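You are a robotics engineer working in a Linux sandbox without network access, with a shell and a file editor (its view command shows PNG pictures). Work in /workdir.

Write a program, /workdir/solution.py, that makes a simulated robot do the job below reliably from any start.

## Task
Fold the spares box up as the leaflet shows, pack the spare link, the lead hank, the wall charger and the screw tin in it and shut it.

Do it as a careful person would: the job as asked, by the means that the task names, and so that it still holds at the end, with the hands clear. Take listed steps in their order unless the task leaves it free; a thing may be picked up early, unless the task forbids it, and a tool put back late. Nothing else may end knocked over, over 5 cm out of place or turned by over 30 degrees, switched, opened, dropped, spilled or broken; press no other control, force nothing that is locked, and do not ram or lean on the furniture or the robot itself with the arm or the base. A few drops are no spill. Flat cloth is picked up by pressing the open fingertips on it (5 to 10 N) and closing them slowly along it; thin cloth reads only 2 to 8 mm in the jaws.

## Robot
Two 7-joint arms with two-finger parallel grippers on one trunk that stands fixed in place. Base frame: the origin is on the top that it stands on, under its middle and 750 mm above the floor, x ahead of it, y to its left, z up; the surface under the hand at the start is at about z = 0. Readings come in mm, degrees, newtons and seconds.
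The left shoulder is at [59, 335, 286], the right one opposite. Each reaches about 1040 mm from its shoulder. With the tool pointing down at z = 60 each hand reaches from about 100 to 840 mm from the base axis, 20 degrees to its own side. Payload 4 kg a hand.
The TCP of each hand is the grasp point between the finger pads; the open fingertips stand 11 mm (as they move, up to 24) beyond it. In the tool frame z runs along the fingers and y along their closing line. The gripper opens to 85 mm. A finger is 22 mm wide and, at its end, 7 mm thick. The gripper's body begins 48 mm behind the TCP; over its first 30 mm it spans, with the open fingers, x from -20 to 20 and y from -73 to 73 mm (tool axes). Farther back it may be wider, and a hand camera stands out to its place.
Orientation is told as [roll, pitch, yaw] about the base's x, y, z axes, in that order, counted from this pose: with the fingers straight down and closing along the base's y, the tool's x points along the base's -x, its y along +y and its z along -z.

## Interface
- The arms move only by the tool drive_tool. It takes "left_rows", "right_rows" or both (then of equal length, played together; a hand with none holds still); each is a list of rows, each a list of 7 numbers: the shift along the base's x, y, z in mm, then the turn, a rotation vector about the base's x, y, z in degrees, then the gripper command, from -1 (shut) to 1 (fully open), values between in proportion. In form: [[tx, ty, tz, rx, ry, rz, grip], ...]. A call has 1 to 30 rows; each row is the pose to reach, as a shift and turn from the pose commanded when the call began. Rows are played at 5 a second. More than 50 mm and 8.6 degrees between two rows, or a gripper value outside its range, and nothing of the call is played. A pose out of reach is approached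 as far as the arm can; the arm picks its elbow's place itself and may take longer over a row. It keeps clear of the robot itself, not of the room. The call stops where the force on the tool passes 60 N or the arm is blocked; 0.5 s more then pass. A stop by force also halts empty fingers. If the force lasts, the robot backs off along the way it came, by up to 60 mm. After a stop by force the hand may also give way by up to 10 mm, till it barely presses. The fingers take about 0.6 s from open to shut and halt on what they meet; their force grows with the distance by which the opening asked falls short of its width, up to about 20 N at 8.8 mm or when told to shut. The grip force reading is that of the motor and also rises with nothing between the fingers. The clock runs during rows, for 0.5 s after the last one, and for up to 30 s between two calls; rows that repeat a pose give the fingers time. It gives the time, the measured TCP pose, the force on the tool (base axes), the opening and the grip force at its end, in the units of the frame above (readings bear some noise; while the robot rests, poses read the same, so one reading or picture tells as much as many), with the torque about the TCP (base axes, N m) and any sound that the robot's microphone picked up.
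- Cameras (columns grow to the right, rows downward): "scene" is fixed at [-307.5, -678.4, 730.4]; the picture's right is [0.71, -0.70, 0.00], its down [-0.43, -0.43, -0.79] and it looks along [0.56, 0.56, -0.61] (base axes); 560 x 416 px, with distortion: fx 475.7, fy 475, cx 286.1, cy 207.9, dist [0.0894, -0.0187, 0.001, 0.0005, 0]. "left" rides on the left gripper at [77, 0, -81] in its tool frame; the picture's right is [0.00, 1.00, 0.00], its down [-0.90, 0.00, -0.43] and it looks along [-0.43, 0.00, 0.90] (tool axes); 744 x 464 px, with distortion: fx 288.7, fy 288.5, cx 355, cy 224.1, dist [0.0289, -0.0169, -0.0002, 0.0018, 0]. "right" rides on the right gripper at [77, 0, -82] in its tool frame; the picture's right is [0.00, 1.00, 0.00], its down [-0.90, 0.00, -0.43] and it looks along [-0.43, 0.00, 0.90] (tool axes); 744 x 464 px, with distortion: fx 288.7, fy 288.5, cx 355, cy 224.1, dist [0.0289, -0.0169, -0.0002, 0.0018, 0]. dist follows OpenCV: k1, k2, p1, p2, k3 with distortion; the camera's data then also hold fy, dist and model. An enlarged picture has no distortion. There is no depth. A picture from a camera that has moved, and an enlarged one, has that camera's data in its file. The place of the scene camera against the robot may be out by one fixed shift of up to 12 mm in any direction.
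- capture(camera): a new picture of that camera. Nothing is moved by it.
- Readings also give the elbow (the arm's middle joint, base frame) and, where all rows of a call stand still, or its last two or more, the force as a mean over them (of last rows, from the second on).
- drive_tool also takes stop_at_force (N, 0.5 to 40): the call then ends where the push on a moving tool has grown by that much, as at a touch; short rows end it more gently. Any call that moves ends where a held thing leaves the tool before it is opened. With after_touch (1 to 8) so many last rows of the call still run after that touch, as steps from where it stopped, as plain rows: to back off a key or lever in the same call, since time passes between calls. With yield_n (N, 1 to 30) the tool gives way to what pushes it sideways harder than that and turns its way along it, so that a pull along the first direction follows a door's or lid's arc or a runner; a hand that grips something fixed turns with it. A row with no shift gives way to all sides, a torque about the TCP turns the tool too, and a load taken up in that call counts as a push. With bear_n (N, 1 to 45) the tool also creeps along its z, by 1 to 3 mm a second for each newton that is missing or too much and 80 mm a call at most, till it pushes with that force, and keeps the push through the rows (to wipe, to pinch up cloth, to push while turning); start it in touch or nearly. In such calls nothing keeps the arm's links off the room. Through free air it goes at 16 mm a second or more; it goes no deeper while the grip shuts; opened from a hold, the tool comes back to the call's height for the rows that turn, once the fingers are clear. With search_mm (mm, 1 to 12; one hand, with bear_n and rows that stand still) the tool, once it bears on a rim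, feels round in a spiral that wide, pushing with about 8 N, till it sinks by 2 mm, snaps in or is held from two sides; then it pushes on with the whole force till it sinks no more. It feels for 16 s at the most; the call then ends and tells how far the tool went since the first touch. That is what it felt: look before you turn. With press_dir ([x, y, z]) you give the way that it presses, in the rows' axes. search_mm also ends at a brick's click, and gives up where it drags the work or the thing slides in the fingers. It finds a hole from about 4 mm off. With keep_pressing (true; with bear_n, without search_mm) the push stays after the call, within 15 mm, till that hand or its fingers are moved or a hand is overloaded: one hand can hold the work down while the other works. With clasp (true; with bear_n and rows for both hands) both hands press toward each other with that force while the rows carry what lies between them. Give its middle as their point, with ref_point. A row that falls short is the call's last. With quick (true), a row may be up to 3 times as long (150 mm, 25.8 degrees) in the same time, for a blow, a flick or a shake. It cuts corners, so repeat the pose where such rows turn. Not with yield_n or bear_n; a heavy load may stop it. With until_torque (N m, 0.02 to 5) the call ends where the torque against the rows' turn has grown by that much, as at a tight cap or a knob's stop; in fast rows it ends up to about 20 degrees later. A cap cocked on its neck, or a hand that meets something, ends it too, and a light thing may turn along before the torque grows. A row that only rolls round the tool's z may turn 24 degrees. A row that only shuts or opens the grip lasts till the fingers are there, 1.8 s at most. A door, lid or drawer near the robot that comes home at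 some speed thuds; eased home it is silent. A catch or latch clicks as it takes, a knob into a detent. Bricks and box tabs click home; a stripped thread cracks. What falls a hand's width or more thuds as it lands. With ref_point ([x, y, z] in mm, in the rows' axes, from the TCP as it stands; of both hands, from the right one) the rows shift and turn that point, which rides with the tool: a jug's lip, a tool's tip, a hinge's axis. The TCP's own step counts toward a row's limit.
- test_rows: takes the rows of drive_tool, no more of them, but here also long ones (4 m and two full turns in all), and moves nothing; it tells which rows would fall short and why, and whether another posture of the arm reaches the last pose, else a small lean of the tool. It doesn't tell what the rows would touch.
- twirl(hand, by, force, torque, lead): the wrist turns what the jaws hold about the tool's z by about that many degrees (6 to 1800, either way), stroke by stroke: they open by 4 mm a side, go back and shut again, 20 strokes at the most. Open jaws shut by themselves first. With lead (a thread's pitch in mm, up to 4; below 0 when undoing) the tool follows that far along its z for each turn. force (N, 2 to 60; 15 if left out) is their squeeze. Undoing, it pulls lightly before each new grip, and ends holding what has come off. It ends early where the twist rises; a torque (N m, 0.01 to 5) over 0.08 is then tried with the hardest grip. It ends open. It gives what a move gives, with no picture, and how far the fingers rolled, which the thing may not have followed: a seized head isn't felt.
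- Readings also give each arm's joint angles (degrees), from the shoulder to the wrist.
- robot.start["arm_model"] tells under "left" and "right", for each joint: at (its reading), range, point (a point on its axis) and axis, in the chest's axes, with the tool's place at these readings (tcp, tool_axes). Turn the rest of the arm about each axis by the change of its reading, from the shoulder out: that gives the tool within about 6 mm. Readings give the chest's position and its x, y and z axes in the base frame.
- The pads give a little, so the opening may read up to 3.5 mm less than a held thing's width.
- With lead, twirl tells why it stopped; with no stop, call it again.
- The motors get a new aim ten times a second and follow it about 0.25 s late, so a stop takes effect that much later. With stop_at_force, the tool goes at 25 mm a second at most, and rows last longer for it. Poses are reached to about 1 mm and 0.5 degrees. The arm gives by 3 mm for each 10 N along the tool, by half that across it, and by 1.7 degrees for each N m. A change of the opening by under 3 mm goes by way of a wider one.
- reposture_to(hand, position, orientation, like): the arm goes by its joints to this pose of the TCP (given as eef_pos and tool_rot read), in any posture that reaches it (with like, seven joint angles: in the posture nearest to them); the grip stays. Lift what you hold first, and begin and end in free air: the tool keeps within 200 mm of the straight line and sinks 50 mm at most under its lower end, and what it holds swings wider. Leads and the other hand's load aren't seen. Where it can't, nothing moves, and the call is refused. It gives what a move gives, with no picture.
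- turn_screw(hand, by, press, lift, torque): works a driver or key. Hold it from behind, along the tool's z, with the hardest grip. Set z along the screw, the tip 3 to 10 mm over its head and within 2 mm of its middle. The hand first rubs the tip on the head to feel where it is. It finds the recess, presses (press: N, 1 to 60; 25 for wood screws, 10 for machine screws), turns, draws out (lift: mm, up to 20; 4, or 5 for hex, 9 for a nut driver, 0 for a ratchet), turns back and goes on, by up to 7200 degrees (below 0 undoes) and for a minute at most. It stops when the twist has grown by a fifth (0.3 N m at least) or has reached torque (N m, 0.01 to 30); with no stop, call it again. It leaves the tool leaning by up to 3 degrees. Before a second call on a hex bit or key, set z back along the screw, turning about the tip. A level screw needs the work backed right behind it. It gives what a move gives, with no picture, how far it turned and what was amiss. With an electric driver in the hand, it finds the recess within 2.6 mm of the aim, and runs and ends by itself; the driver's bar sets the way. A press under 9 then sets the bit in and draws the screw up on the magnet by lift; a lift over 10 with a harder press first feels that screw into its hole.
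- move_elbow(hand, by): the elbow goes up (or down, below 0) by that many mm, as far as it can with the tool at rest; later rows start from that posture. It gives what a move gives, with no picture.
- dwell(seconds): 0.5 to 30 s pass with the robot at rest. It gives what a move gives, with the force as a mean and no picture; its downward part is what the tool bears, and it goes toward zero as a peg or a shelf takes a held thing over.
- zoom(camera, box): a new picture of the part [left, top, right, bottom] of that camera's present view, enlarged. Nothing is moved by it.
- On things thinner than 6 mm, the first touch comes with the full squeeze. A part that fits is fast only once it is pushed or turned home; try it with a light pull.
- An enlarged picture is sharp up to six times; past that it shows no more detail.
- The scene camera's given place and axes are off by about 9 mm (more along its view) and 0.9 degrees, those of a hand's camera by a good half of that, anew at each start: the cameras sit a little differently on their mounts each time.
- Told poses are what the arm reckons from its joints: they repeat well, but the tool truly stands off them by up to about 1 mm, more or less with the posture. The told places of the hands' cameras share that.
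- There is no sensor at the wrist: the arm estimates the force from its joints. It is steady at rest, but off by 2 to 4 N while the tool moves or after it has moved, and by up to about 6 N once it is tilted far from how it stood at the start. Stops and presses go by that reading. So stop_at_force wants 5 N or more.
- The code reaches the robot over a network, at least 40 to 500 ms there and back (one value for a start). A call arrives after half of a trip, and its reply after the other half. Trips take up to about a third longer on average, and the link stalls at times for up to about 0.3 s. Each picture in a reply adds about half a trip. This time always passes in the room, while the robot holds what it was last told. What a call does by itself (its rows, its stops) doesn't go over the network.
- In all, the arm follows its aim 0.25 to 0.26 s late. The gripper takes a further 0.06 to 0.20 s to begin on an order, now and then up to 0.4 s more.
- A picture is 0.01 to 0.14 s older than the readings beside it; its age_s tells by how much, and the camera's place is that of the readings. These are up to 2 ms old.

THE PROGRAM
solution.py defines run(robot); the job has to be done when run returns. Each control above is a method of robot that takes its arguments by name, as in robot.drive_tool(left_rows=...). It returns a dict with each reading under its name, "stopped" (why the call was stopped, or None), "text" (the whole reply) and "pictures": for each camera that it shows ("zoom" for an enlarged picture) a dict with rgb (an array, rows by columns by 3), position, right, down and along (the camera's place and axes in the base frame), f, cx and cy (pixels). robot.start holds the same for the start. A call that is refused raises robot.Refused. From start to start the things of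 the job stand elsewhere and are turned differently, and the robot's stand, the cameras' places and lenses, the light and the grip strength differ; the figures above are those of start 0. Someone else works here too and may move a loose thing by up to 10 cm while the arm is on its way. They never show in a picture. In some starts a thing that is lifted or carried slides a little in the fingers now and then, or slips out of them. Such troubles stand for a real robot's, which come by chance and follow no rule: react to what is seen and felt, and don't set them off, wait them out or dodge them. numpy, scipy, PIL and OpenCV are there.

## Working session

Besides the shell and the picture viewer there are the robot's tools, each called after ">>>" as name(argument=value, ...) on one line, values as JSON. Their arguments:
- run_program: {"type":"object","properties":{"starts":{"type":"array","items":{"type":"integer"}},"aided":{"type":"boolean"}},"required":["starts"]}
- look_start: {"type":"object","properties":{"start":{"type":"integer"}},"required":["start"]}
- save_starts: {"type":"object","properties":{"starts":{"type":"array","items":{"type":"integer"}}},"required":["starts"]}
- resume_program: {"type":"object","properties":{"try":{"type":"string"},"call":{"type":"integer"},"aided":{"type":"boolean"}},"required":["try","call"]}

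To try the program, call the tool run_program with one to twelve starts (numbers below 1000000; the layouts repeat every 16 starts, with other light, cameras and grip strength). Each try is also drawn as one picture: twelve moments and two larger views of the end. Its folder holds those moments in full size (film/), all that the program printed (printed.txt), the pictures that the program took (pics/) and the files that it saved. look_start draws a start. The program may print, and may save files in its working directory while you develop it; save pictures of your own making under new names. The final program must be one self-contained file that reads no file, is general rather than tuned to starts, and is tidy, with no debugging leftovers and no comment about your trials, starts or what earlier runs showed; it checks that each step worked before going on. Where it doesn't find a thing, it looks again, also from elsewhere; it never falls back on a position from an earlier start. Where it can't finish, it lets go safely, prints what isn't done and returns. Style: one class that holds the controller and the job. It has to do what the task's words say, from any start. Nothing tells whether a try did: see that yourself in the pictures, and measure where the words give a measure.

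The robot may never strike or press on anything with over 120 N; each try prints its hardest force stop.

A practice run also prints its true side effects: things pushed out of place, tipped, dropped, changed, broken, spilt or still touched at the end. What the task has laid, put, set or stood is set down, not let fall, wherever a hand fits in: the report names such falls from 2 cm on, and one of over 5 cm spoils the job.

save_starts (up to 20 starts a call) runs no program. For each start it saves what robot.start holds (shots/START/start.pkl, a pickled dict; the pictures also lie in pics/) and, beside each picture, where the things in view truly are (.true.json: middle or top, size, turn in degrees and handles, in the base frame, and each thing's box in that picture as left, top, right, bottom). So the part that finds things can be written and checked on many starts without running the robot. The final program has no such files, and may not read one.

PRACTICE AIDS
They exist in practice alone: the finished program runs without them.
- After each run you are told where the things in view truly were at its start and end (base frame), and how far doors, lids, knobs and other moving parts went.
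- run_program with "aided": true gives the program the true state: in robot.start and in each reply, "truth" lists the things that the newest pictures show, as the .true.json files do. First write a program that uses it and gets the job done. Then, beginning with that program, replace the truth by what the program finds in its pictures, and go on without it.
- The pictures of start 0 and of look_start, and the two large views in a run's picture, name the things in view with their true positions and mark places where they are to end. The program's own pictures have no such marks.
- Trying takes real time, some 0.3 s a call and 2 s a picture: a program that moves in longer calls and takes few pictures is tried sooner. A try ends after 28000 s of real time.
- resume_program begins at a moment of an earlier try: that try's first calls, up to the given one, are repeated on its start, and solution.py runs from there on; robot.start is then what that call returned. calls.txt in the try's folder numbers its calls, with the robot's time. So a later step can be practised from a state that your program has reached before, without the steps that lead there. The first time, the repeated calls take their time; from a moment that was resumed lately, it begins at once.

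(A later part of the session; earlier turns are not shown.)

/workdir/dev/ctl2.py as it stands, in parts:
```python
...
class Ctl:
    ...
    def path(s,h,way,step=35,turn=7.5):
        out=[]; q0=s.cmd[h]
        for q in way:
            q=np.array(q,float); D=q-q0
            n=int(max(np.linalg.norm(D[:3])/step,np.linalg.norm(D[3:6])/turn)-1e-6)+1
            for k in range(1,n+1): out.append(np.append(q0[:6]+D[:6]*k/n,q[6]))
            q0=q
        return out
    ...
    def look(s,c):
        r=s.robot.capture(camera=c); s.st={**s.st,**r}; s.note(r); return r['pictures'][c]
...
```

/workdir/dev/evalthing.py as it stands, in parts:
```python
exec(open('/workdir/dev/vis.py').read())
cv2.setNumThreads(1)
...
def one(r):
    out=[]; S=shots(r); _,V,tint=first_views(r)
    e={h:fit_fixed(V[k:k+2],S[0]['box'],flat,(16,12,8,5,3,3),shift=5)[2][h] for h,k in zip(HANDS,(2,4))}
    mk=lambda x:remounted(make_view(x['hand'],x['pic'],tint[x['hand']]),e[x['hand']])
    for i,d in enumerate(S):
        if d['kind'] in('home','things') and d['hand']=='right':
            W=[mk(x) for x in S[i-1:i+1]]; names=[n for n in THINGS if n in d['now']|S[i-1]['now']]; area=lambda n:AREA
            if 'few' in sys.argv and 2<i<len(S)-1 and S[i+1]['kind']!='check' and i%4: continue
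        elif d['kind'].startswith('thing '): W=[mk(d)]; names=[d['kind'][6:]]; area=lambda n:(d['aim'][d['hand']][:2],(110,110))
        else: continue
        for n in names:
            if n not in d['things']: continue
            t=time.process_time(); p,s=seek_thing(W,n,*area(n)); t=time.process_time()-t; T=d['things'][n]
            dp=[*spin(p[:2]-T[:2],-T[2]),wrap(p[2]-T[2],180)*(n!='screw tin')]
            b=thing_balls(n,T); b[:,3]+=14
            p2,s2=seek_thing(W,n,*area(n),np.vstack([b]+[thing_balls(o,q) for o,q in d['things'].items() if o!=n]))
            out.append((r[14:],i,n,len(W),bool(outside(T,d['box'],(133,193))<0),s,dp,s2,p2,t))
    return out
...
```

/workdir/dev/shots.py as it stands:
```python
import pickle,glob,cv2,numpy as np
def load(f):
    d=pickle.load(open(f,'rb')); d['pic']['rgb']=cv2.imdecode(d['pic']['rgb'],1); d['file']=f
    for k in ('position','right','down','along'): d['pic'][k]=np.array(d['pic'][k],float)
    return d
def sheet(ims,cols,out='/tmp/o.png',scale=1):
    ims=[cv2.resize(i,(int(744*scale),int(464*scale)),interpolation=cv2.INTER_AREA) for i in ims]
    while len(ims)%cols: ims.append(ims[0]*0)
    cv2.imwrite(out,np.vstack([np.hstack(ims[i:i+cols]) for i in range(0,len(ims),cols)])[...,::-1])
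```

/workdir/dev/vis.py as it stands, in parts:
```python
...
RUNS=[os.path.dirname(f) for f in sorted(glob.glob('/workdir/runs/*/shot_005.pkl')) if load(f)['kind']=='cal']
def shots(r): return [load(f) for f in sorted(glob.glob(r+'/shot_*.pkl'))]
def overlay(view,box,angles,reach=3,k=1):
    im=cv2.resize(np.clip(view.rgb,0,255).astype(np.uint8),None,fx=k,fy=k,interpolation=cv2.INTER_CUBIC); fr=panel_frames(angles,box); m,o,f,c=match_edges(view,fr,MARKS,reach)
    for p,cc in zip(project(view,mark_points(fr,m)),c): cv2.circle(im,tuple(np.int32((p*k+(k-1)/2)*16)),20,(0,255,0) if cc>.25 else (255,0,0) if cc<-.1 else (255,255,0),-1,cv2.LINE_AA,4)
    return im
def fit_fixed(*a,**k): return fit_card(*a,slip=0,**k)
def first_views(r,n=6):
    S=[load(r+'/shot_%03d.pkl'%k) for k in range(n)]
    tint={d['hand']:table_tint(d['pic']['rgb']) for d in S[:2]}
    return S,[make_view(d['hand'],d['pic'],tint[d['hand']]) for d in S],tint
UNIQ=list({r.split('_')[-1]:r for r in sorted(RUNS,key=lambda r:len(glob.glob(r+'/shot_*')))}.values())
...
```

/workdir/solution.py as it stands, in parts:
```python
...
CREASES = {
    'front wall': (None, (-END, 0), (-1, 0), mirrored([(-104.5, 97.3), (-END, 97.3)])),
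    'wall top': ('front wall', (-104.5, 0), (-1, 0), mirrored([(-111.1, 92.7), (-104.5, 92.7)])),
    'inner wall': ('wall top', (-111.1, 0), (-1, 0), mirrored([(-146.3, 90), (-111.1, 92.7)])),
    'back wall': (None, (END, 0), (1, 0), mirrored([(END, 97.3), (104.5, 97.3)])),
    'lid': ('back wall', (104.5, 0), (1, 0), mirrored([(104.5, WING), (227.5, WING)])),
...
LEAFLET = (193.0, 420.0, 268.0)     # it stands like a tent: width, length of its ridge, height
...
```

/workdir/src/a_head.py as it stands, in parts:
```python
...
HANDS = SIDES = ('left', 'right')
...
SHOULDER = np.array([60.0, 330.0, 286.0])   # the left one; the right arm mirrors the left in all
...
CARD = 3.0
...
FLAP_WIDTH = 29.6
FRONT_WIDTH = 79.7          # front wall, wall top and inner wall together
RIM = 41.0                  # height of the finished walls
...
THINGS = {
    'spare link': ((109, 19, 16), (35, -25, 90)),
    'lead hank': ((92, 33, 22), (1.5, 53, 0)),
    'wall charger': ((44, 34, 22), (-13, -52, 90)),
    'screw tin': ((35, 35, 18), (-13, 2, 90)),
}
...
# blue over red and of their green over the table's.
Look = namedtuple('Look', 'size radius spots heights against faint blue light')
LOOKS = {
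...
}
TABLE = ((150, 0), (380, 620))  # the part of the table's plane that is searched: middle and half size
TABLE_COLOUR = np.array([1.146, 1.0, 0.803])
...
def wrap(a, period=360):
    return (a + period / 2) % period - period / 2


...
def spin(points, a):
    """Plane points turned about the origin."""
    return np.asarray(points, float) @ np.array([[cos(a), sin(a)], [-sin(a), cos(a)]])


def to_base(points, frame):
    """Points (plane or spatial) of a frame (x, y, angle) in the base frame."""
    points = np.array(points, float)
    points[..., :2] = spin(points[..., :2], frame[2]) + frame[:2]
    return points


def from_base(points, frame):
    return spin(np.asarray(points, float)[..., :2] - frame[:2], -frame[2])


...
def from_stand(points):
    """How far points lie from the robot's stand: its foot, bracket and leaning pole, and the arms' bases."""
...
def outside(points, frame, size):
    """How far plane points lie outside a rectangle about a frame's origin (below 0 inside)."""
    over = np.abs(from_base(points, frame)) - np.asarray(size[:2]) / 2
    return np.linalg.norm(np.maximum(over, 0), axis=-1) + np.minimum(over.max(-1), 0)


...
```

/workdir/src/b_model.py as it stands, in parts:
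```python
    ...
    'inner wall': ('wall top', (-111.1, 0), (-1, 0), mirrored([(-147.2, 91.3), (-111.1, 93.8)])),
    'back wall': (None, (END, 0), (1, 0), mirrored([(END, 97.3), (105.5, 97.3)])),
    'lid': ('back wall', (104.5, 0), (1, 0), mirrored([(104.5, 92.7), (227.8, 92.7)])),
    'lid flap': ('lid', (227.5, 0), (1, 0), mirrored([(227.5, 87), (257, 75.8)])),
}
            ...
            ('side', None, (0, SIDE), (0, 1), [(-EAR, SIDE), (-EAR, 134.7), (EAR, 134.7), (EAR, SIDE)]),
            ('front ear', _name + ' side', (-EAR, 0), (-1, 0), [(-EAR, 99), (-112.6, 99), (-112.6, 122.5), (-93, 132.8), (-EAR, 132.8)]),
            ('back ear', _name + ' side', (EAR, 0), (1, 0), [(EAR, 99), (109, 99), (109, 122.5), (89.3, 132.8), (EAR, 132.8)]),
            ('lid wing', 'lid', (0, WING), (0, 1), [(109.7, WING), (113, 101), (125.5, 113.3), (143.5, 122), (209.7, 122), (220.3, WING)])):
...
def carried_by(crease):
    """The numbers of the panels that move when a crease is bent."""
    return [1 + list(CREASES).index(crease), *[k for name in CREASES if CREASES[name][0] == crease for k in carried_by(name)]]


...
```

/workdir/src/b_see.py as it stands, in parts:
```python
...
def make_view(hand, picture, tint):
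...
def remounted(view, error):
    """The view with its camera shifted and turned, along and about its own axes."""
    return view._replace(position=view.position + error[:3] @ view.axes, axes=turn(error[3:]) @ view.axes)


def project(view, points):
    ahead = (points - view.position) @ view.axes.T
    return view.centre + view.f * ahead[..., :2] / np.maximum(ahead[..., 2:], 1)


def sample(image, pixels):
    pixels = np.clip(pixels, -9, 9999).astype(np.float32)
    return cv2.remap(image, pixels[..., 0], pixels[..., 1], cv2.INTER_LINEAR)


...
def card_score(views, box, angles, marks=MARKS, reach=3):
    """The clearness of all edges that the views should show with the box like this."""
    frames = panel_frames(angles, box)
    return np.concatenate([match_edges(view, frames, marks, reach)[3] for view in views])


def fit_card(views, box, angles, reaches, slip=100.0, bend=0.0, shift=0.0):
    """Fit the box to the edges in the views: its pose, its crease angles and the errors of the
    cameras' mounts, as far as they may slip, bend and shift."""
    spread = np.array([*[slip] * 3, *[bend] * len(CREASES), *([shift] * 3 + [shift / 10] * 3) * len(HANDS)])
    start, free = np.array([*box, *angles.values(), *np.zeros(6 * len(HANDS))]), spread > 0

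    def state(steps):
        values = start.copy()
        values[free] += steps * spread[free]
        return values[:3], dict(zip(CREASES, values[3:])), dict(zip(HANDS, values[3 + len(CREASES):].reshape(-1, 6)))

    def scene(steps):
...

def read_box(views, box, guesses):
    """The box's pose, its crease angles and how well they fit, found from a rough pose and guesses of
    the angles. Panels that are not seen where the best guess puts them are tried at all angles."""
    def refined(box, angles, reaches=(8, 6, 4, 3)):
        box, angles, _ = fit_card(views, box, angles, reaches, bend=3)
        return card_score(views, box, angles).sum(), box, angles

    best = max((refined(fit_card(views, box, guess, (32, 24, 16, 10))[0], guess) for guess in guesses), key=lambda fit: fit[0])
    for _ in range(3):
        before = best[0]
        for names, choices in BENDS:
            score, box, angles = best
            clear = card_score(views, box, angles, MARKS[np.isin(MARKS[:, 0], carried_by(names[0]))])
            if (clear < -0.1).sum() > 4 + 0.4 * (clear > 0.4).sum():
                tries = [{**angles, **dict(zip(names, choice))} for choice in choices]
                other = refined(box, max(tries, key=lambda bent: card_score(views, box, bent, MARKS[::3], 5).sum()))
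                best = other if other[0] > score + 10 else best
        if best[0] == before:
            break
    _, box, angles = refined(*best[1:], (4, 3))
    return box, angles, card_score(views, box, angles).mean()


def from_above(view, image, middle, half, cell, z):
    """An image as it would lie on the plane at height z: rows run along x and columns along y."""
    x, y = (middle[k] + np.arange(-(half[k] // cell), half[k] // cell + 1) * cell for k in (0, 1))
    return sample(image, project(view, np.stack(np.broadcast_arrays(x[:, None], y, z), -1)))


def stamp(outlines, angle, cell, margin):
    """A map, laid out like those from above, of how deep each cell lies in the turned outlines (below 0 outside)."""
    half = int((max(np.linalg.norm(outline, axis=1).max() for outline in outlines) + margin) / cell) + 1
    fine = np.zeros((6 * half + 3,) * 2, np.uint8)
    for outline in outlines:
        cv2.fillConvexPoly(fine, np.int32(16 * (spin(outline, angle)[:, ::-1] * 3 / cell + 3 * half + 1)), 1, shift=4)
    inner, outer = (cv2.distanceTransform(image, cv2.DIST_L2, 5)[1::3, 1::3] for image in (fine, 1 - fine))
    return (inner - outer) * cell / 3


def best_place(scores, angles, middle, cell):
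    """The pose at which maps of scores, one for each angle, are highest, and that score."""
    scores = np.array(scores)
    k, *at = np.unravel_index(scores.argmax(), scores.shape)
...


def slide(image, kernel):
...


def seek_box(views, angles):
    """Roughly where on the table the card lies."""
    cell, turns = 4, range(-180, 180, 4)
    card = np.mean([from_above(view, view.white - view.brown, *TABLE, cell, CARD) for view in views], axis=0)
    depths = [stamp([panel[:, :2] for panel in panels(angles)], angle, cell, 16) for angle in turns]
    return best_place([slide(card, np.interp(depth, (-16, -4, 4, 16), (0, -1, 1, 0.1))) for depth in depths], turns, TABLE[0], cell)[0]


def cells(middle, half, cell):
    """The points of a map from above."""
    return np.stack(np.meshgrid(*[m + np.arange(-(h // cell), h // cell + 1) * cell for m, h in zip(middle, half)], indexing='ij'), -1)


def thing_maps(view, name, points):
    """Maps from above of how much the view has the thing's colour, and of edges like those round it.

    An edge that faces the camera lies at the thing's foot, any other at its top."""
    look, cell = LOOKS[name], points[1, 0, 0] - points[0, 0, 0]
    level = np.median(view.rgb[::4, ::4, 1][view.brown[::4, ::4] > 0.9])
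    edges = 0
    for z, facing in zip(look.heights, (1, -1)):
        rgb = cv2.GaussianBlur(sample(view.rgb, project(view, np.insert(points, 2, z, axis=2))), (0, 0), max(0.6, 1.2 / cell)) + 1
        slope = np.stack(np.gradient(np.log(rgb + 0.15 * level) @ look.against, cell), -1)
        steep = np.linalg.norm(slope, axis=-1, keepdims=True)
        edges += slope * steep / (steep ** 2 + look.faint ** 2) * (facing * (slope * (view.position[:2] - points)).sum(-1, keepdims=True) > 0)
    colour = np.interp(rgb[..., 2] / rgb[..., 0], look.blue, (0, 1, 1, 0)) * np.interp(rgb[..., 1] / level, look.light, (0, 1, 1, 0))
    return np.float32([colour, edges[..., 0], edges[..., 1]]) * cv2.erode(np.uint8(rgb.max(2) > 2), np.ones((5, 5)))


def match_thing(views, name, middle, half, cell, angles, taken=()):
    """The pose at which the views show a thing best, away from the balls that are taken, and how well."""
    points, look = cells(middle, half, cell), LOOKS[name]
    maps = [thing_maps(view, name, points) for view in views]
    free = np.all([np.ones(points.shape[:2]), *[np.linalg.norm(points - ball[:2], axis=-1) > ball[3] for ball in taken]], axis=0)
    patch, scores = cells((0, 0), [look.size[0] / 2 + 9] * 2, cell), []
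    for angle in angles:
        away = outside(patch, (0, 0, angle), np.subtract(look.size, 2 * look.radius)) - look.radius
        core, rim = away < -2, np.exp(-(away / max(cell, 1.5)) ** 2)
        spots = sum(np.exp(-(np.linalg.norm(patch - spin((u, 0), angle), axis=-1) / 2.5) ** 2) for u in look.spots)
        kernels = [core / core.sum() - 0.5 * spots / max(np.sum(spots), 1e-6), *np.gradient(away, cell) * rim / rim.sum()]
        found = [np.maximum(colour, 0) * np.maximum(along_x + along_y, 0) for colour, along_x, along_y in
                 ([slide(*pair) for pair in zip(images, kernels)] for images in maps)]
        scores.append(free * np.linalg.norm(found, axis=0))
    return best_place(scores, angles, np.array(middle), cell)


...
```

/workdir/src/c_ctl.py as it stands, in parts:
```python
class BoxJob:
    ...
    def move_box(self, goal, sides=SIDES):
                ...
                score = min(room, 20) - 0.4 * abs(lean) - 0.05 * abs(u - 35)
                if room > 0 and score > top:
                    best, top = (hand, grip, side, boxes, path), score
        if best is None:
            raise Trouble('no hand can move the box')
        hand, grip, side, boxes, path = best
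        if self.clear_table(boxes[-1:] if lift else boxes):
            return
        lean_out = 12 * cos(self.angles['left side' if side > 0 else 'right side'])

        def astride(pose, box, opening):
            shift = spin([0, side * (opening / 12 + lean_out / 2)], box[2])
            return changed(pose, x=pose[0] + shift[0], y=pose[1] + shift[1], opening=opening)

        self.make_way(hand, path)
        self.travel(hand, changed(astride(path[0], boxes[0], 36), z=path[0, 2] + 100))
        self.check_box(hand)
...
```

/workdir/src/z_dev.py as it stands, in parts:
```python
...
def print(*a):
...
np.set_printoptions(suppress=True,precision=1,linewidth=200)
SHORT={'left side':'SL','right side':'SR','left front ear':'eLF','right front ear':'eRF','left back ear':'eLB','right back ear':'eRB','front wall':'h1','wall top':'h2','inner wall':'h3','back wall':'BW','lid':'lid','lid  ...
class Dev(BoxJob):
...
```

```bash
cd /workdir; cat > /tmp/dbg.py <<'E'
exec(open('/workdir/dev/vis.py').read())
n='lead hank'; A={}
for r in UNIQ[:12]:
    S=shots(r); _,V,tint=first_views(r)
    e={h:fit_fixed(V[k:k+2],S[0]['box'],flat,(16,12,8,5,3,3),shift=5)[2][h] for h,k in zip(HANDS,(2,4))}
    for d in S:
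        if d['kind'] not in('home','things','thing '+n) or n not in d['now']: continue
        v=remounted(make_view(d['hand'],d['pic'],tint[d['hand']]),e[d['hand']]); T=d['things'][n]
        inb=outside(T,d['box'],(133,193))<0; far=np.linalg.norm(v.position[:2]-T[:2])>200
        level=np.median(v.rgb[...,1][v.brown>.9])
        P=to_base(cells((0,0),(65,35),1),T); rgb=sample(v.rgb,project(v,np.insert(P,2,13+3*inb,axis=2)))/level
        A.setdefault((d['kind'][:6]=='thing ',bool(inb),bool(far)),[]).append(rgb)
ims=[]
for k in sorted(A):
    print(k,len(A[k])); a=np.array(A[k]); ims.append(np.vstack([np.clip(a.mean(0)*130,0,255),np.repeat((a[...,1:2]<.55).mean(0)*255,3,3-1)]))
im=cv2.resize(np.hstack(ims).astype(np.uint8),None,fx=4,fy=4,interpolation=cv2.INTER_NEAREST)
im[::40,::8]=(255,0,0); im[::8,::40]=(255,0,0)
cv2.imwrite('/tmp/o.png',im[...,::-1])
E
python3 /tmp/dbg.py
```

```text
(False, False, False) 35
(False, False, True) 35
(False, True, False) 32
(False, True, True) 32
(True, False, False) 12
```

View /tmp/o.png

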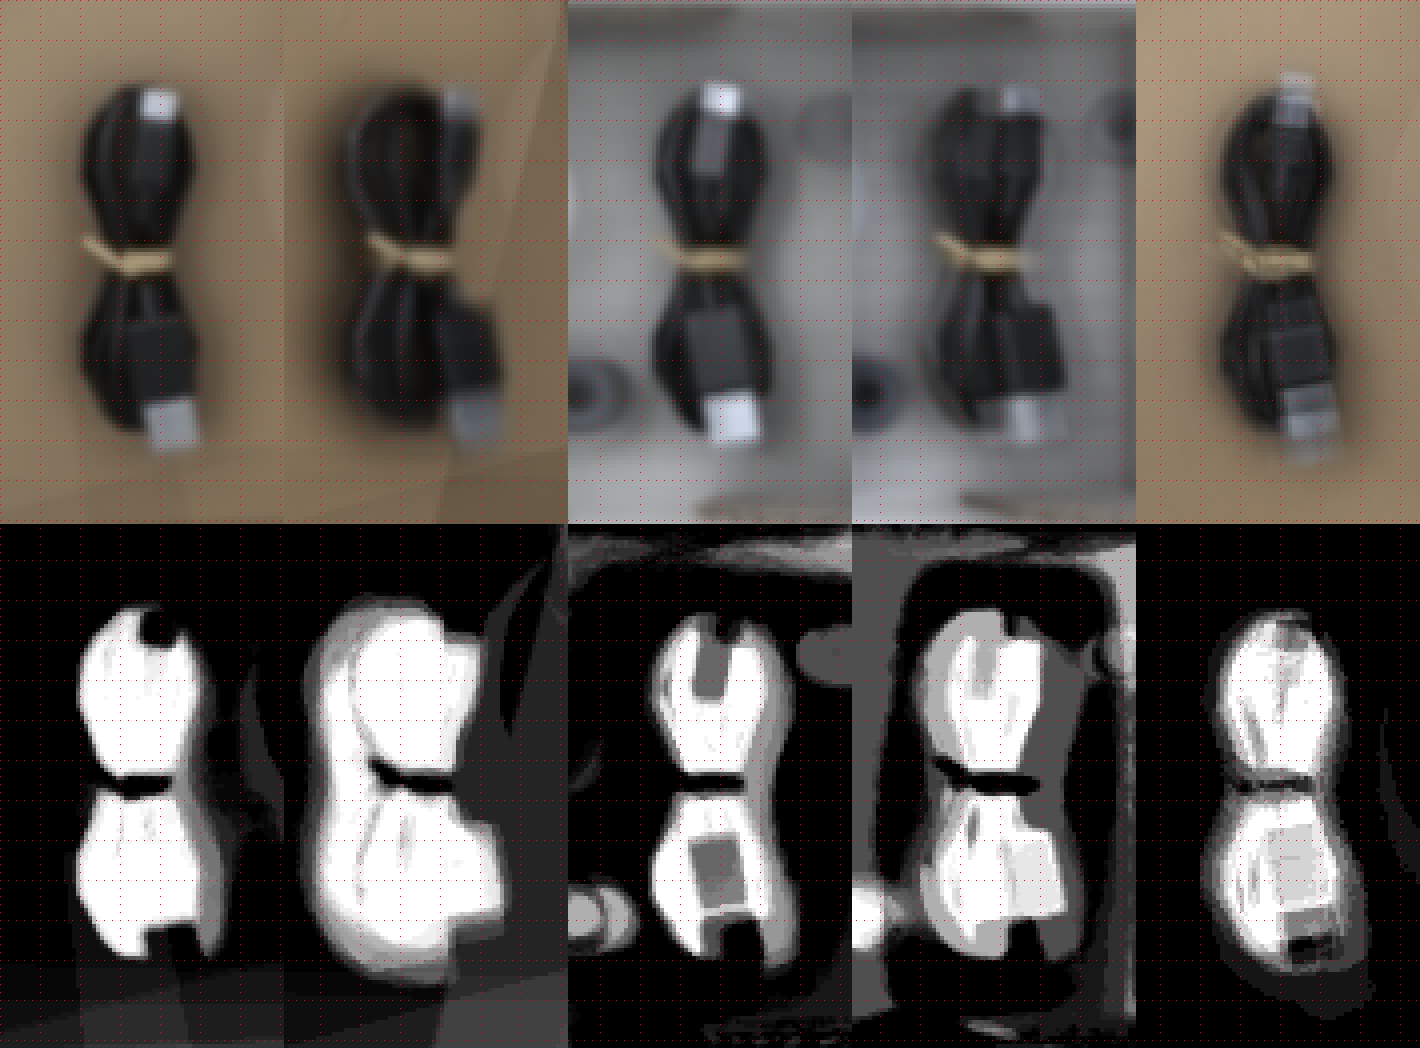

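```bash
cd /workdir; python3 - <<'E'
p='src/b_see.py'; s=open(p).read()
s=s.replace("""        away = outside(patch, (0, 0, angle), np.subtract(look.size, 2 * look.radius)) - look.radius
""","""        away = np.min([outside(patch, (*spin((u, 0), angle), angle), np.subtract(look.size, 2 * look.radius))
                       for u in look.parts], axis=0) - look.radius
""").replace("[look.size[0] / 2 + 9] * 2","[THINGS[name][0][0] / 2 + 12] * 2")
open(p,'w').write(s)
p='src/a_head.py'; s=open(p).read()
a=s.index("Look = namedtuple"); b=s.index("TABLE = ((150")
s=s[:a]+'''Look = namedtuple('Look', 'parts size radius spots heights against faint blue light')
LOOKS = {
    'spare link': Look((0,), (109, 18), 9, (-45, 45), (1, 16), (2.5, 0, -1.5), 0.04, (0.85, 1, 1.5, 1.8), (0.3, 0.55, 1.2, 1.5)),
    'lead hank': Look((-21, 21), (38, 27), 13, (0,), (6, 15), (1, 0, 0), 0.04, (0.5, 0.7, 1.3, 1.6), (0, 0.1, 0.55, 0.85)),
    'wall charger': Look((0,), (44, 34), 4, (), (2, 21), (1, 0, -0.7), 0.03, (1.3, 1.7, 8, 9), (0.2, 0.4, 1.6, 2)),
    'screw tin': Look((0,), (35, 35), 17.5, (), (18, 18), (0, 0, -1), 0.02, (0.8, 0.95, 1.25, 1.45), (0.8, 1.1, 8, 9)),
}
'''+s[b:]
open(p,'w').write(s)
E
sed -i "s/            if n not in d\['things'\]: continue/            if n not in d['things'] or ('hank' in sys.argv and n!='lead hank'): continue/" dev/evalthing.py
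time OMP_NUM_THREADS=1 python3 dev/evalthing.py uniq few hank
```

```text
lead hank 2 False 22 / 22 s [0.66 0.77 0.86] false [0.31 0.33 0.35] err [-0.78 -1.77  1.23] [0.83 1.22 0.9 ] [3.1  5.95 3.  ] t 0.65
lead hank 2 True 20 / 20 s [0.63 0.69 0.78] false [0.31 0.34 0.35] err [-0.79  0.05  1.05] [0.72 0.98 0.74] [2.1 2.  2. ] t 0.65
lead hank 1 False 17 / 17 s [0.48 0.5  0.59] false [0.14 0.19 0.3 ] err [-0.39 -0.27 -0.12] [0.81 1.47 1.28] [1.95 4.12 2.  ] t 0.10
real	0m38.540s
user	1m11.996s
sys	0m0.574s
```

```bash
cd /workdir; python3 - <<'E'
import pickle
for n in range(16):
    s=pickle.load(open(f'shots/{n}/start.pkl','rb')); print(n,s['left_eef_pos'],s['right_eef_pos'],s['left_tool_rot'],s['right_tool_rot'],s['pictures']['scene']['position'])
E
for r in 074_start18 074_start30 074_start17; do grep -m2 swing runs/$r/log.txt; done
python3 - <<'E'
p='/workdir/src/b_see.py'; s=open(p).read()
s+='''

def bare_table(views, box, cell):
    """A map from above of where any of the views sees the table or the flat blank on it."""
    points = cells(*TABLE, cell)
    blank = np.any([outside(from_base(points, box), (*(outline.min(0) + outline.max(0)) / 2, 0), np.ptp(outline, axis=0)) < 4
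                    for outline in OUTLINES], axis=0)
    return np.max([blank, *[from_above(view, view.brown, points, 0) for view in views]], axis=0)


def seek_edge(views, box):
    """How far ahead the table ends."""
    cell = 2
    x, y = np.moveaxis(cells(*TABLE, cell), -1, 0)
    share = bare_table(views, box, cell)[:, np.abs(y[0]) < SHOULDER[1]].mean(1)
    return x[np.argmax((share < 0.15) & (x[:, 0] > box[0])), 0]


def seek_leaflet(views, box):
    """The leaflet's pose and how well it shows: a long white edge on the table that ends in a corner."""
    cell = 3
    table = bare_table(views, box, cell)
    white = np.max([from_above(view, view.white, cells(*TABLE, cell), 0) for view in views], axis=0) * (1 - table)
    free = from_stand(np.insert(cells(*TABLE, cell), 2, 0, axis=2)) > 60
    patch, turns, found = cells((0, 0), (170, 170), cell), range(0, 360, 2), []
    for side in (1, -1):
        scores = []
        for angle in turns:
            def share(image, inward, along):
                """The mean of a map over a strip that is measured from the corner."""
                strip = outside(patch, (*spin((np.mean(inward), side * np.mean(along)), angle), angle), (np.ptp(inward), np.ptp(along)))
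                weights = np.clip(0.5 - strip / cell, 0, 1)
                return slide(image, weights / weights.sum())

            scores.append(free * share(white, (0, 9), (0, 165)) * share(table, (-9, 0), (0, 165)) * share(table, (0, 9), (-30, 0)))
        corner, score = best_place(scores, turns, TABLE[0], cell)
        found.append((np.array([*to_base(np.multiply(LEAFLET[:2], (0.5, side / 2)), corner), corner[2]]), score))
    return max(found, key=lambda leaflet: leaflet[1])
'''
a=s.index('def from_above'); b=s.index('def stamp')
c=s.index('def cells'); d=s.index('def thing_maps')
cells=s[c:d]
s=s[:a]+cells+'''def from_above(view, image, points, z):
    """An image as it would lie on these points of the plane at height z."""
    return sample(image, project(view, np.insert(points, 2, z, axis=2)))


'''+s[b:c]+s[d:]
s=s.replace('''    """The points of a map from above."""''','''    """The points of a map from above: rows run along x and columns along y."""''')
s=s.replace("from_above(view, view.white - view.brown, *TABLE, cell, CARD)","from_above(view, view.white - view.brown, cells(*TABLE, cell), CARD)")
s=s.replace("sample(view.rgb, project(view, np.insert(points, 2, z, axis=2)))","from_above(view, view.rgb, points, z)")
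s=s.replace("np.arange(-(h // cell), h // cell + 1) * cell for m","np.arange(-(h // cell), h // cell + 1.0) * cell for m")
open(p,'w').write(s)
E
cat > /workdir/dev/evalleaf.py <<'E'
exec(open('/workdir/dev/vis.py').read())
cv2.setNumThreads(1)
def one(r):
    S,V,tint=first_views(r)
    e={h:fit_fixed(V[k:k+2],S[0]['box'],flat,(16,12,8,5,3,3),shift=5)[2][h] for h,k in zip(HANDS,(2,4))}
    W=[remounted(v,e[v.hand]) for v in V[:2]]; t=time.process_time()
    l,s=seek_leaflet(W,S[0]['box']); T=S[5]['leaflet']
    return r[14:],seek_edge(W,S[0]['box']),l,'%.2f'%s,T,T is not None and np.array([*(l-T)[:2],wrap(l[2]-T[2],180)]),'%.1f'%(time.process_time()-t)
if __name__=='__main__':
    import multiprocessing as mp
    with mp.Pool(2) as p:
        for o in p.imap(one,UNIQ): print(*o)
E
cd /workdir; OMP_NUM_THREADS=1 python3 dev/evalleaf.py
```

```text
0 [432.5, 157.7, 341.8] [385.5, -250.8, 317.3] [-0.1, -0.1, 0.1] [0.0, 0.0, 0.0] [-307.5 -678.4  730.4]
1 [429.0, 333.9, 319.1] [375.9, -18.3, 264.8] [0.0, -0.1, 0.0] [0.1, 0.0, 0.1] [-166.9 -159.9 1016. ]
2 [404.9, 218.2, 324.0] [494.5, -225.7, 284.8] [0.0, 0.0, 0.0] [0.0, 0.0, 0.0] [-95.2  -3.7 776.9]
3 [452.1, 85.4, 231.8] [539.9, -378.5, 241.3] [0.0, 0.0, 0.0] [0.0, -0.1, 0.0] [847.1 993.  864. ]
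4 [435.5, 150.4, 249.2] [433.3, -154.4, 248.8] [0.0, -0.1, 0.1] [0.0, 0.0, 0.0] [ -449.1 -1119.   1336.7]
5 [370.9, 61.3, 278.4] [444.2, -312.5, 237.2] [0.0, 0.0, 0.0] [-0.1, 0.0, 0.0] [-369.5  432.9 1088.2]
6 [371.7, 60.3, 315.1] [334.9, -315.9, 284.0] [-0.1, 0.0, 0.0] [0.0, -0.1, -0.1] [ -845.2 -1608.6  1462.8]
7 [425.4, 174.7, 341.6] [396.0, -233.7, 341.5] [0.0, 0.0, -0.1] [0.0, 0.0, 0.0] [-549.  -841.8  984.9]
8 [372.5, 54.0, 250.8] [388.8, -245.3, 318.5] [0.0, 0.0, 0.0] [0.0, -0.1, 0.0] [-185.  -905.6 1069.2]
9 [434.2, 151.5, 328.8] [413.0, -201.3, 332.6] [0.0, 0.2, 0.1] [0.0, 0.0, 0.0] [-453.3  460.   359.7]
10 [453.3, 73.9, 232.1] [483.5, -248.6, 331.0] [0.0, 0.1, 0.1] [0.0, 0.0, -0.1] [ 483.4  846.7 1169.5]
11 [402.3, 223.9, 341.5] [426.4, -171.5, 291.4] [0.1, -0.1, -0.2] [0.0, 0.0, 0.0] [ -717.5 -1239.1  1055.9]
12 [374.0, 39.6, 311.8] [382.9, -254.4, 309.2] [-0.1, 0.0, -0.1] [0.1, -0.1, 0.0] [-277.8  430.8  624.8]
13 [371.1, 63.6, 305.7] [362.0, -283.3, 342.2] [0.0, 0.0, 0.0] [-0.1, -0.2, 0.0] [ -517.9 -1211.9  1183.7]
14 [441.7, 130.7, 323.1] [476.3, -262.5, 300.8] [0.1, -0.2, -0.2] [0.0, -0.1, -0.1] [1052.4  897.1 1358.3]
15 [370.2, 67.0, 277.6] [398.8, -228.9, 290.1] [-0.1, -0.1, 0.0] [0.0, 0.0, 0.1] [-753.6  764.1 1244.7]
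   5 l swing True [412.5 203.  330.    0. ] -> [210. 190. 330.   0.  12.   0.] dt 2.5 e [-0.6  0.1 -0.5 -0.2 -0.1 -0. ] dq [-1. -0. -1.  0.  0. -0.  1.]
  10 r swing True [ 502.2 -208.   330.    -0.1] -> [ 210. -190.  330.   -0.   12.   -0.] dt 3.1 e [-0.2 -0.3 -0.2  0.  -0.   0.1] dq [-2.  0. -2. -0. -0.  0.  1.]
   4 l swing True [419.3 188.4 330.    0. ] -> [210. 190. 330.   0.  12.   0.] dt 2.3 e [-0.3 -0.1 -0.3 -0.1 -0.1 -0.2] dq [-1.  0. -1. -0.  0.  0.  0.]
   9 r swing True [ 492.6 -230.   330.    -0.1] -> [ 210. -190.  330.   -0.   12.   -0.] dt 3.5 e [-0.3  0.2 -0.6  0.  -0.1  0.1] dq [-1. -0. -1. -0.  0. -0.  0.]
  18 l swing True [445.1 312.5 330.    0. ] -> [210. 190. 330.   0.  12.   0.] dt 16.3 e [ 0.3 -0.2 -0.3  0.3 -0.1 -0.1] dq [ 3. -0.  3. -0.  0. -0. -1.]
  22 r swing True [375.5 -25.1 330.    0. ] -> [ 210. -190.  330.   -0.   12.   -0.] dt 2.1 e [-0.1 -0.2  0.2  0.  -0.2  0. ] dq [-3. -0. -2. -0. -0.  0.  1.]
074_start30 342.0 [ 435.5 -264.     0. ] 0.69 [-123.  339.  179.] [ 558.5 -603.     1. ] 5.1
067_start4 482.0 [ 452.4 -279.3  278. ] 0.79 [ 357. -409.    8.] [ 95.4 129.7 -90. ] 5.1
066_start0 482.0 [ 350.1 -423.2  358. ] 0.81 [ 352. -424.   -1.] [-1.9  0.8 -1. ] 5.1
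067_start3 340.0 [-113.9  337.8  184. ] 0.82 [-113.  340.  184.] [-0.9 -2.2  0. ] 5.1
066_start1 482.0 [ 230.8 -185.1  268. ] 0.83 [ 340. -305.   -2.] [-109.2  119.9  -90. ] 5.1
074_start17 482.0 [ 338.1 -306.2  358. ] 0.86 [ 340. -305.   -2.] [-1.9 -1.2  0. ] 5.0
067_start10 340.0 [ 432.5 -261.     0. ] 0.70 None False 5.0
066_start14 344.0 [ 522.  -153.5  270. ] 0.71 [-123.  339.  179.] [ 645.  -492.5  -89. ] 5.0
066_start6 484.0 [ 323.1 -408.2  358. ] 0.81 [ 327. -409.   -1.] [-3.9  0.8 -1. ] 5.1
074_start18 340.0 [540.  105.5  90. ] 0.64 None False 5.1
074_start31 482.0 [ 365.1 -399.2  358. ] 0.79 [ 367. -401.   -1.] [-1.9  1.8 -1. ] 5.0
074_start28 484.0 [ 349.8 -398.5    2. ] 0.84 [ 350. -401.    1.] [-0.2  2.5  1. ] 5.0
074_start24 484.0 [ 433.6 -250.6  280. ] 0.83 [ 346. -382.   10.] [ 87.6 131.4 -90. ] 5.1
074_start21 484.0 [ 358.8 -371.5    2. ] 0.82 [ 358. -374.    2.] [0.8 2.5 0. ] 5.2
074_start29 486.0 [ 317.1 -414.2  358. ] 0.80 [ 318. -416.   -2.] [-0.9  1.8  0. ] 5.0
```

```bash
cd /workdir; python3 - <<'E'
p='/workdir/src/b_see.py'; s=open(p).read()
a=s.index('def seek_leaflet')
s=s[:a]+'''def seek_leaflet(views, box, edge):
    """The leaflet's pose, or None. It shows as a long white edge on the table that ends in a corner."""
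    cell = 3
    points, patch, table = cells(*TABLE, cell), cells((0, 0), (170, 170), cell), bare_table(views, box, cell)
    white = np.max([from_above(view, view.white, points, 0) for view in views], axis=0) * (1 - table)
    free = (from_stand(np.insert(points, 2, 0, axis=2)) > 60) & (points[..., 0] < edge - 30)
    best, top = None, 0.4
    for side, angle in itertools.product((1, -1), range(0, 360, 2)):
        def share(image, inward, along):
            """The mean of a map over a strip that is measured from the corner."""
            strip = outside(patch, (*spin((np.mean(inward), side * np.mean(along)), angle), angle), (np.ptp(inward), np.ptp(along)))
            weights = np.clip(0.5 - strip / cell, 0, 1)
            return slide(image, weights / weights.sum())

        scores = free * share(white, (0, 9), (0, 165)) * share(table, (-9, 0), (0, 165)) * share(table, (0, 9), (-30, 0))
        corner, score = best_place([scores], [angle], TABLE[0], cell)
        pose = np.array([*to_base(np.multiply(LEAFLET[:2], (0.5, side / 2)), corner), angle])
        if score > top and np.abs(spin(np.diag(LEAFLET[:2]), angle)[:, 0]).sum() / 2 + pose[0] < edge + 30:
            score *= 1 - table[outside(points, pose, LEAFLET) < 0].mean()
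            best, top = (pose, score) if score > top else (best, top)
    return best
'''
open(p,'w').write(s)
p='/workdir/dev/evalleaf.py'; s=open(p).read()
s=s.replace("l,s=seek_leaflet(W,S[0]['box'])","s=0; l=seek_leaflet(W,S[0]['box'],seek_edge(W,S[0]['box']))").replace("T is not None and","T is not None and l is not None and").replace("p.imap(one,UNIQ)","p.imap(one,RUNS)")
open(p,'w').write(s)
E
OMP_NUM_THREADS=1 python3 dev/evalleaf.py; python3 - <<'E'
import sys; sys.path.insert(0,'/workdir'); 
import json,glob
for n in (2,3,10,14):
    for f in glob.glob(f'/workdir/shots/{n}/pics/*.true.json'):
        d=json.load(open(f)); d=d if isinstance(d,list) else d.get('things',d)
        for t in d:
            if 'leaflet' in t['name']: print(n,t['centre'],t['yaw'])
E
```

```text
065_start0 484.0 [ 350.1 -423.2  358. ] 0.00 [ 352. -424.   -1.] [-1.9  0.8 -1. ] 5.3
065_start1 482.0 [ 338.1 -306.2  358. ] 0.00 [ 340. -305.   -2.] [-1.9 -1.2  0. ] 5.3
065_start10 340.0 [-116.4  561.1  214. ] 0.00 None False 5.2
065_start3 340.0 [-113.9  337.8  184. ] 0.00 [-113.  340.  184.] [-0.9 -2.2  0. ] 5.2
065_start4 484.0 [ 355.8 -410.5    8. ] 0.00 [ 357. -409.    8.] [-1.2 -1.5  0. ] 5.1
065_start6 484.0 [ 323.1 -408.2  358. ] 0.00 [ 327. -409.   -1.] [-3.9  0.8 -1. ] 5.0
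066_start0 482.0 [ 350.1 -423.2  358. ] 0.00 [ 352. -424.   -1.] [-1.9  0.8 -1. ] 5.0
066_start1 482.0 [ 338.1 -306.2  358. ] 0.00 [ 340. -305.   -2.] [-1.9 -1.2  0. ] 5.1
066_start10 340.0 [-116.4  561.1  214. ] 0.00 None False 5.1
066_start14 344.0 [-113.4  561.1  214. ] 0.00 [-123.  339.  179.] [  9.6 222.1  35. ] 5.1
066_start3 340.0 [-113.9  337.8  184. ] 0.00 [-113.  340.  184.] [-0.9 -2.2  0. ] 5.3
066_start4 484.0 [ 355.8 -410.5    8. ] 0.00 [ 357. -409.    8.] [-1.2 -1.5  0. ] 5.3
066_start6 484.0 [ 323.1 -408.2  358. ] 0.00 [ 327. -409.   -1.] [-3.9  0.8 -1. ] 4.9
067_start0 484.0 [ 350.1 -423.2  358. ] 0.00 [ 352. -424.   -1.] [-1.9  0.8 -1. ] 4.9
067_start1 482.0 [ 338.1 -306.2  358. ] 0.00 [ 340. -305.   -2.] [-1.9 -1.2  0. ] 4.8
067_start10 340.0 [-116.4  564.1  214. ] 0.00 None False 4.9
067_start14 344.0 [-113.4  561.1  214. ] 0.00 [-123.  339.  179.] [  9.6 222.1  35. ] 4.9
067_start3 340.0 [-113.9  337.8  184. ] 0.00 [-113.  340.  184.] [-0.9 -2.2  0. ] 5.0
067_start4 482.0 [ 355.8 -410.5    8. ] 0.00 [ 357. -409.    8.] [-1.2 -1.5  0. ] 5.1
067_start6 486.0 [ 323.1 -408.2  358. ] 0.00 [ 327. -409.   -1.] [-3.9  0.8 -1. ] 5.0
074_start17 482.0 [ 338.1 -306.2  358. ] 0.00 [ 340. -305.   -2.] [-1.9 -1.2  0. ] 5.1
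074_start18 340.0 None 0.00 None False 5.1
074_start21 484.0 [ 358.8 -371.5    2. ] 0.00 [ 358. -374.    2.] [0.8 2.5 0. ] 5.0
074_start24 484.0 [ 344.5 -379.1   10. ] 0.00 [ 346. -382.   10.] [-1.5  2.9  0. ] 5.1
074_start28 484.0 [ 349.8 -398.5    2. ] 0.00 [ 350. -401.    1.] [-0.2  2.5  1. ] 5.4
074_start29 486.0 [ 317.1 -414.2  358. ] 0.00 [ 318. -416.   -2.] [-0.9  1.8  0. ] 5.4
074_start30 342.0 [-126.5  336.   180. ] 0.00 [-123.  339.  179.] [-3.5 -3.   1. ] 5.5
074_start31 482.0 [ 365.1 -399.2  358. ] 0.00 [ 367. -401.   -1.] [-1.9  1.8 -1. ] 5.3
```

```bash
cd /workdir; python3 - <<'E'
p='/workdir/src/b_see.py'; s=open(p).read()
s=s.replace("""    free = (from_stand(np.insert(points, 2, 0, axis=2)) > 60) & (points[..., 0] < edge - 30)
""","""    x, y = np.moveaxis(points, -1, 0)
    free = (np.hypot(x - SHOULDER[0], np.abs(y) - SHOULDER[1]) > 160) & (x < edge - 30)     # the arms are white too
""")
s=s.replace('''def fit_card(views, box, angles, reaches, slip=100.0, bend=0.0, shift=0.0):
    """Fit the box to the edges in the views: its pose, its crease angles and the errors of the
    cameras' mounts, as far as they may slip, bend and shift."""
    spread = np.array([*[slip] * 3, *[bend] * len(CREASES), *''','''def fit_card(views, box, angles, reaches, slip=100.0, loose=(), shift=0.0):
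    """Fit the box to the edges in the views: its pose as far as it may slip, the angles of its loose
    creases, and the errors of the cameras' mounts as far as they may shift."""
    spread = np.array([*[slip] * 3, *[3 * (name in loose) for name in CREASES], *''')
a=s.index('def read_box'); b=s.index('def cells')
s=s[:a]+'''def read_box(views, box, angles, hoped, loose):
    """The box's pose, its crease angles and how well they fit, found from a rough pose, the former angles
    and those hoped for. These creases, and any whose panels are not where they should be, are tried at all angles."""
    def refined(box, angles, reaches=(8, 6, 4, 3)):
        box, angles, _ = fit_card(views, box, angles, reaches, loose=loose)
        return card_score(views, box, angles).sum(), box, angles

    guesses = [angles, {**angles, **hoped}][:1 + bool(hoped)]
    best = max((refined(fit_card(views, box, guess, (32, 24, 16, 10))[0], guess) for guess in guesses), key=lambda fit: fit[0])
    for _ in range(3):
        before = best[0]
        for names, choices in (bend for bend in BENDS if bend[0][0] in loose):
            score, box, angles = best
            clear = card_score(views, box, angles, MARKS[np.isin(MARKS[:, 0], carried_by(names[0]))])
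            if names[0] in hoped or (clear < -0.1).sum() > 4 + 0.15 * (clear > 0.4).sum():
                tries = [{**angles, **dict(zip(names, choice))} for choice in choices]
                other = refined(box, max(tries, key=lambda bent: card_score(views, box, bent, MARKS[::3], 5).sum()))
                best = other if other[0] > score + 10 else best
        if best[0] == before:
            break
    _, box, angles = refined(*best[1:], (4, 3))
    return box, angles, card_score(views, box, angles).mean()


'''+s[b:]
s=s.replace('''def seek_box(views, angles):
    """Roughly where on the table the card lies."""
    cell, turns = 4, range(-180, 180, 4)
''','''def seek_box(views, angles, turns):
    """Roughly where on the table the card lies, turned one of these ways."""
    cell = 4
''')
open(p,'w').write(s)
E
cat > dev/evalbox.py <<'E'
exec(open('/workdir/dev/vis.py').read())
cv2.setNumThreads(1)
SH=dict(zip(CREASES,'h1 h2 h3 BW lid flap SL eLF eLB WL SR eRF eRB WR'.split()))
def hope(u,a):
    if u.endswith('side'): return {u:82,u.replace('side','front ear'):-37,u.replace('side','back ear'):-37} if a[u]<55 else {u:84}
    if u.endswith('ear'): return {u:86}
    if u=='front wall': return {k:90 for k in CREASES if k.split()[-1] in('side','ear') or k in('front wall','wall top','inner wall')}
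    if u=='back wall': return {u:22 if a[u]<12 else 38,'lid':2}
    if u=='lid': return {'back wall':90,'lid':90 if a['lid']+a['back wall']>140 else 72,'left lid wing':86,'right lid wing':86}
    if u=='inner wall': return {'front wall':0,'wall top':3,u:80}
    return {u:{'lid flap':90}.get(u,46)}
def one(r):
    rng=np.random.default_rng(0); out=[]; S=shots(r); _,V,tint=first_views(r); rec=[]
    e={h:fit_fixed([V[k]],S[0]['box'],flat,(16,12,8,5,3,3),shift=5)[2][h] for h,k in zip(HANDS,(2,4))}
    e2={h:fit_fixed(V[k:k+2],S[0]['box'],flat,(16,12,8,5,3,3),shift=5)[2][h] for h,k in zip(HANDS,(2,4))}
    box,angles=S[0]['box'],flat; E=[]; T=[]; Q=[]; loose=set()
    for i,d in enumerate(S):
        if d['kind']=='check':
            v=remounted(make_view(d['hand'],d['pic'],tint[d['hand']]),e2[d['hand']])
            for k,b in enumerate((box,box+[*spin((25,0),rng.random()*360),0],box+[*spin((70,0),rng.random()*360),0])):
                b2=fit_card([v],b,angles,(32,24,16,10,6))[0]; c=card_score([v],b2,angles,reach=6)
                rec.append(('check',k,r[14:],i,len(c),c.mean(),np.abs((b2-b)*[1,1,2]).max(),card_score([v],b,angles,reach=12).mean()))
        if d['kind']!='box' or d['hand']!='right': continue
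        W=[remounted(make_view(x['hand'],x['pic'],tint[x['hand']]),e[x['hand']]) for x in S[i-1:i+1]]
        if not d['unsure'] and np.abs(wrap(d['box']-box)).max()>5: box=d['box']+rng.normal(size=3)*[3,3,1.5]
        H={}
        for u in d['unsure']: H.update(hope(u,angles))
        loose|=set(H)
        t=time.process_time(); box,angles,q=read_box(W,box,angles,H,loose); T.append(time.process_time()-t); Q.append(q)
        for u in d['unsure']: rec.append((u,r[14:],i,*[a[u]+(u=='inner wall')*a['wall top']+(u=='lid')*a['back wall'] for a in(angles,d['angles'])]))
        if 'front wall' in d['unsure'] and angles['front wall']>85: loose=set(); angles={**angles,**{k:d['angles'][k]*0+(89.5 if 'LOCK' in sys.argv else angles[k]) for k in H}}
        db=wrap(box-d['box']); da={SH[k]:'%.0f/%.0f'%(angles[k],d['angles'][k]) for k in CREASES if abs(angles[k]-d['angles'][k])>(6 if k in('back wall','lid','left side','right side','front wall') else 15)}
        bad=np.abs(db*[1,1,2]).max()>1.7
        if not bad: E.append(db)
        if bad or da or q<.5:
            out.append(f'   {i} q{q:.2f} {db if bad else ""} {da} {d["unsure"] or ""}'.replace("'",""))
            cv2.imwrite(f'/tmp/bad/{r[14:]}_{i}.png',np.hstack([overlay(w,box,angles) for w in W])[...,::-1])
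        if np.abs(db).max()>5 or any(abs(angles[k]-d['angles'][k])>25 for k in CREASES): box,angles=d['box'],dict(d['angles'])
    E=np.array(E); return '\n'.join([f'{r[14:]} n{len(T)} mean {E.mean(0).round(2)} sd {E.std(0).round(2)} q {np.min(Q):.2f}/{np.median(Q):.2f} t {np.mean(T):.1f}/{np.max(T):.1f}']+out),rec
if __name__=='__main__':
    import multiprocessing as mp
    os.system('rm -rf /tmp/bad; mkdir -p /tmp/bad'); np.set_printoptions(precision=2)
    R=[r for r in RUNS if any(a in r for a in sys.argv[1:])]; REC=[]
    with mp.Pool(2) as p:
        for o,rec in p.imap(one,R): print(o,flush=True); REC+=rec
    pickle.dump(REC,open('/tmp/box.pkl','wb'))
    for u in sorted({x[0].replace('left ','').replace('right ','') for x in REC}-{'check'}):
        print(u,' '.join('%.0f/%.0f'%x[3:] for x in sorted((x for x in REC if x[0].replace('left ','').replace('right ','')==u),key=lambda x:x[4])))
    for k in range(3):
        A=np.array([x[4:] for x in REC if x[:2]==('check',k)]); print(k,len(A),np.percentile(A,[0,1,5,50,95,99,100],axis=0).T)
E
time OMP_NUM_THREADS=1 python3 dev/evalbox.py 074_ 067_start10 067_start3 066_start6 LOCK
```

```text
066_start6 n32 mean [-0.27 -0.38  0.1 ] sd [0.33 0.22 0.15] q 0.69/0.78 t 0.5/2.5
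067_start10 n28 mean [-0.67  0.1   0.02] sd [0.3  0.13 0.11] q 0.68/0.83 t 0.4/2.4
067_start3 n23 mean [-0.4  -0.1   0.18] sd [0.29 0.49 0.13] q 0.52/0.78 t 0.4/2.2
074_start17 n17 mean [-0.29 -0.17 -0.04] sd [0.28 0.28 0.09] q 0.64/0.76 t 0.4/2.4
074_start18 n25 mean [-0.18  0.05 -0.02] sd [0.3  0.18 0.12] q 0.49/0.80 t 0.5/1.2
   16 q0.49  {} {right side}
074_start21 n28 mean [-0.48 -0.17  0.13] sd [0.41 0.2  0.08] q 0.67/0.80 t 0.4/1.3
074_start24 n28 mean [-0.38 -0.13  0.22] sd [0.29 0.19 0.13] q 0.70/0.82 t 0.4/1.2
074_start28 n27 mean [-0.48 -0.05 -0.06] sd [0.31 0.47 0.13] q 0.71/0.81 t 0.4/1.2
074_start29 n30 mean [ 0.05 -0.11 -0.15] sd [0.25 0.3  0.1 ] q 0.69/0.80 t 0.5/2.3
074_start30 n5 mean [ 0.2  -0.58  0.01] sd [0.11 0.3  0.01] q 0.75/0.84 t 0.5/0.9
074_start31 n26 mean [-0.33 -0.07 -0.01] sd [0.49 0.33 0.08] q 0.67/0.90 t 0.4/2.3
back ear 87/88 89/89 89/89 90/89 90/90 90/90 90/90 90/90 90/90 90/90 90/90 90/90 89/90 90/90 90/90 90/90 91/91 91/91 91/91 90/91
back wall 21/21 21/21 20/21 21/22 21/22 21/22 21/22 22/22 22/23 33/34 33/34 34/34 33/34 34/35 34/35 35/36 35/36 34/36 35/36 37/38 37/38 36/38 38/38 37/38 37/38 38/40 39/40
front ear 82/81 83/82 85/83 85/84 85/84 85/84 84/84 84/84 85/84 85/84 85/85 86/85 85/85 87/85 86/85 87/85 86/86 87/86 86/86 87/86
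front wall 47/47 50/50 90/89 91/89 90/89 89/89 90/89 90/89 90/89 90/89 91/89 95/89
inner wall 81/80 83/80 81/81 82/81 82/81 82/81 83/82 82/82 83/82 82/83
lid 70/70 71/70 102/102 104/105 162/161 163/162 182/180 181/181
lid flap 57/58 71/70 71/72 91/90 91/90 92/90 92/90 91/90 92/91 92/91
lid wing 0/0 0/0 -0/0 45/45 41/45 47/45 46/46 47/46 46/46 47/46 46/46 45/47 46/47 48/48 48/48 72/72 75/74 82/82 83/83 91/91 93/93
side -0/0 -0/0 0/0 80/80 80/80 82/80 81/81 80/81 81/81 82/81 81/81 80/81 80/81 82/81 82/81 81/81 82/81 81/81 81/81 82/81 81/81 84/81 83/82 81/82 82/82 84/82 82/82 83/82 83/82 83/83 84/83 84/83 84/83 84/83 83/83 84/84 84/84 84/84 84/84 85/84 84/84 85/84 86/85
0 204 [[ 91.   100.03 121.15 204.   261.85 268.97 281.  ]
 [  0.32   0.35   0.53   0.73   0.93   0.95   0.97]
 [  0.06   0.17   0.35   1.41   3.56   4.69  16.2 ]
 [  0.4    0.44   0.55   0.75   0.93   0.94   0.96]]
1 204 [[ 91.   100.18 121.   202.   261.85 268.97 281.  ]
 [ -0.31  -0.26   0.02   0.69   0.92   0.95   0.97]
 [  4.89   6.06   9.06  21.77  25.61  27.54  37.18]
 [ -0.48  -0.46  -0.37  -0.11   0.21   0.28   0.35]]
2 204 [[ 68.    73.03  98.45 189.   271.85 295.94 314.  ]
 [ -0.51  -0.49  -0.38  -0.24   0.04   0.13   0.25]
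 [  2.21   2.76   4.93  17.27  46.96  68.2  111.91]
 [ -0.62  -0.59  -0.5   -0.27  -0.09   0.06   0.11]]
real	1m14.145s
user	2m25.184s
sys	0m0.556s
```

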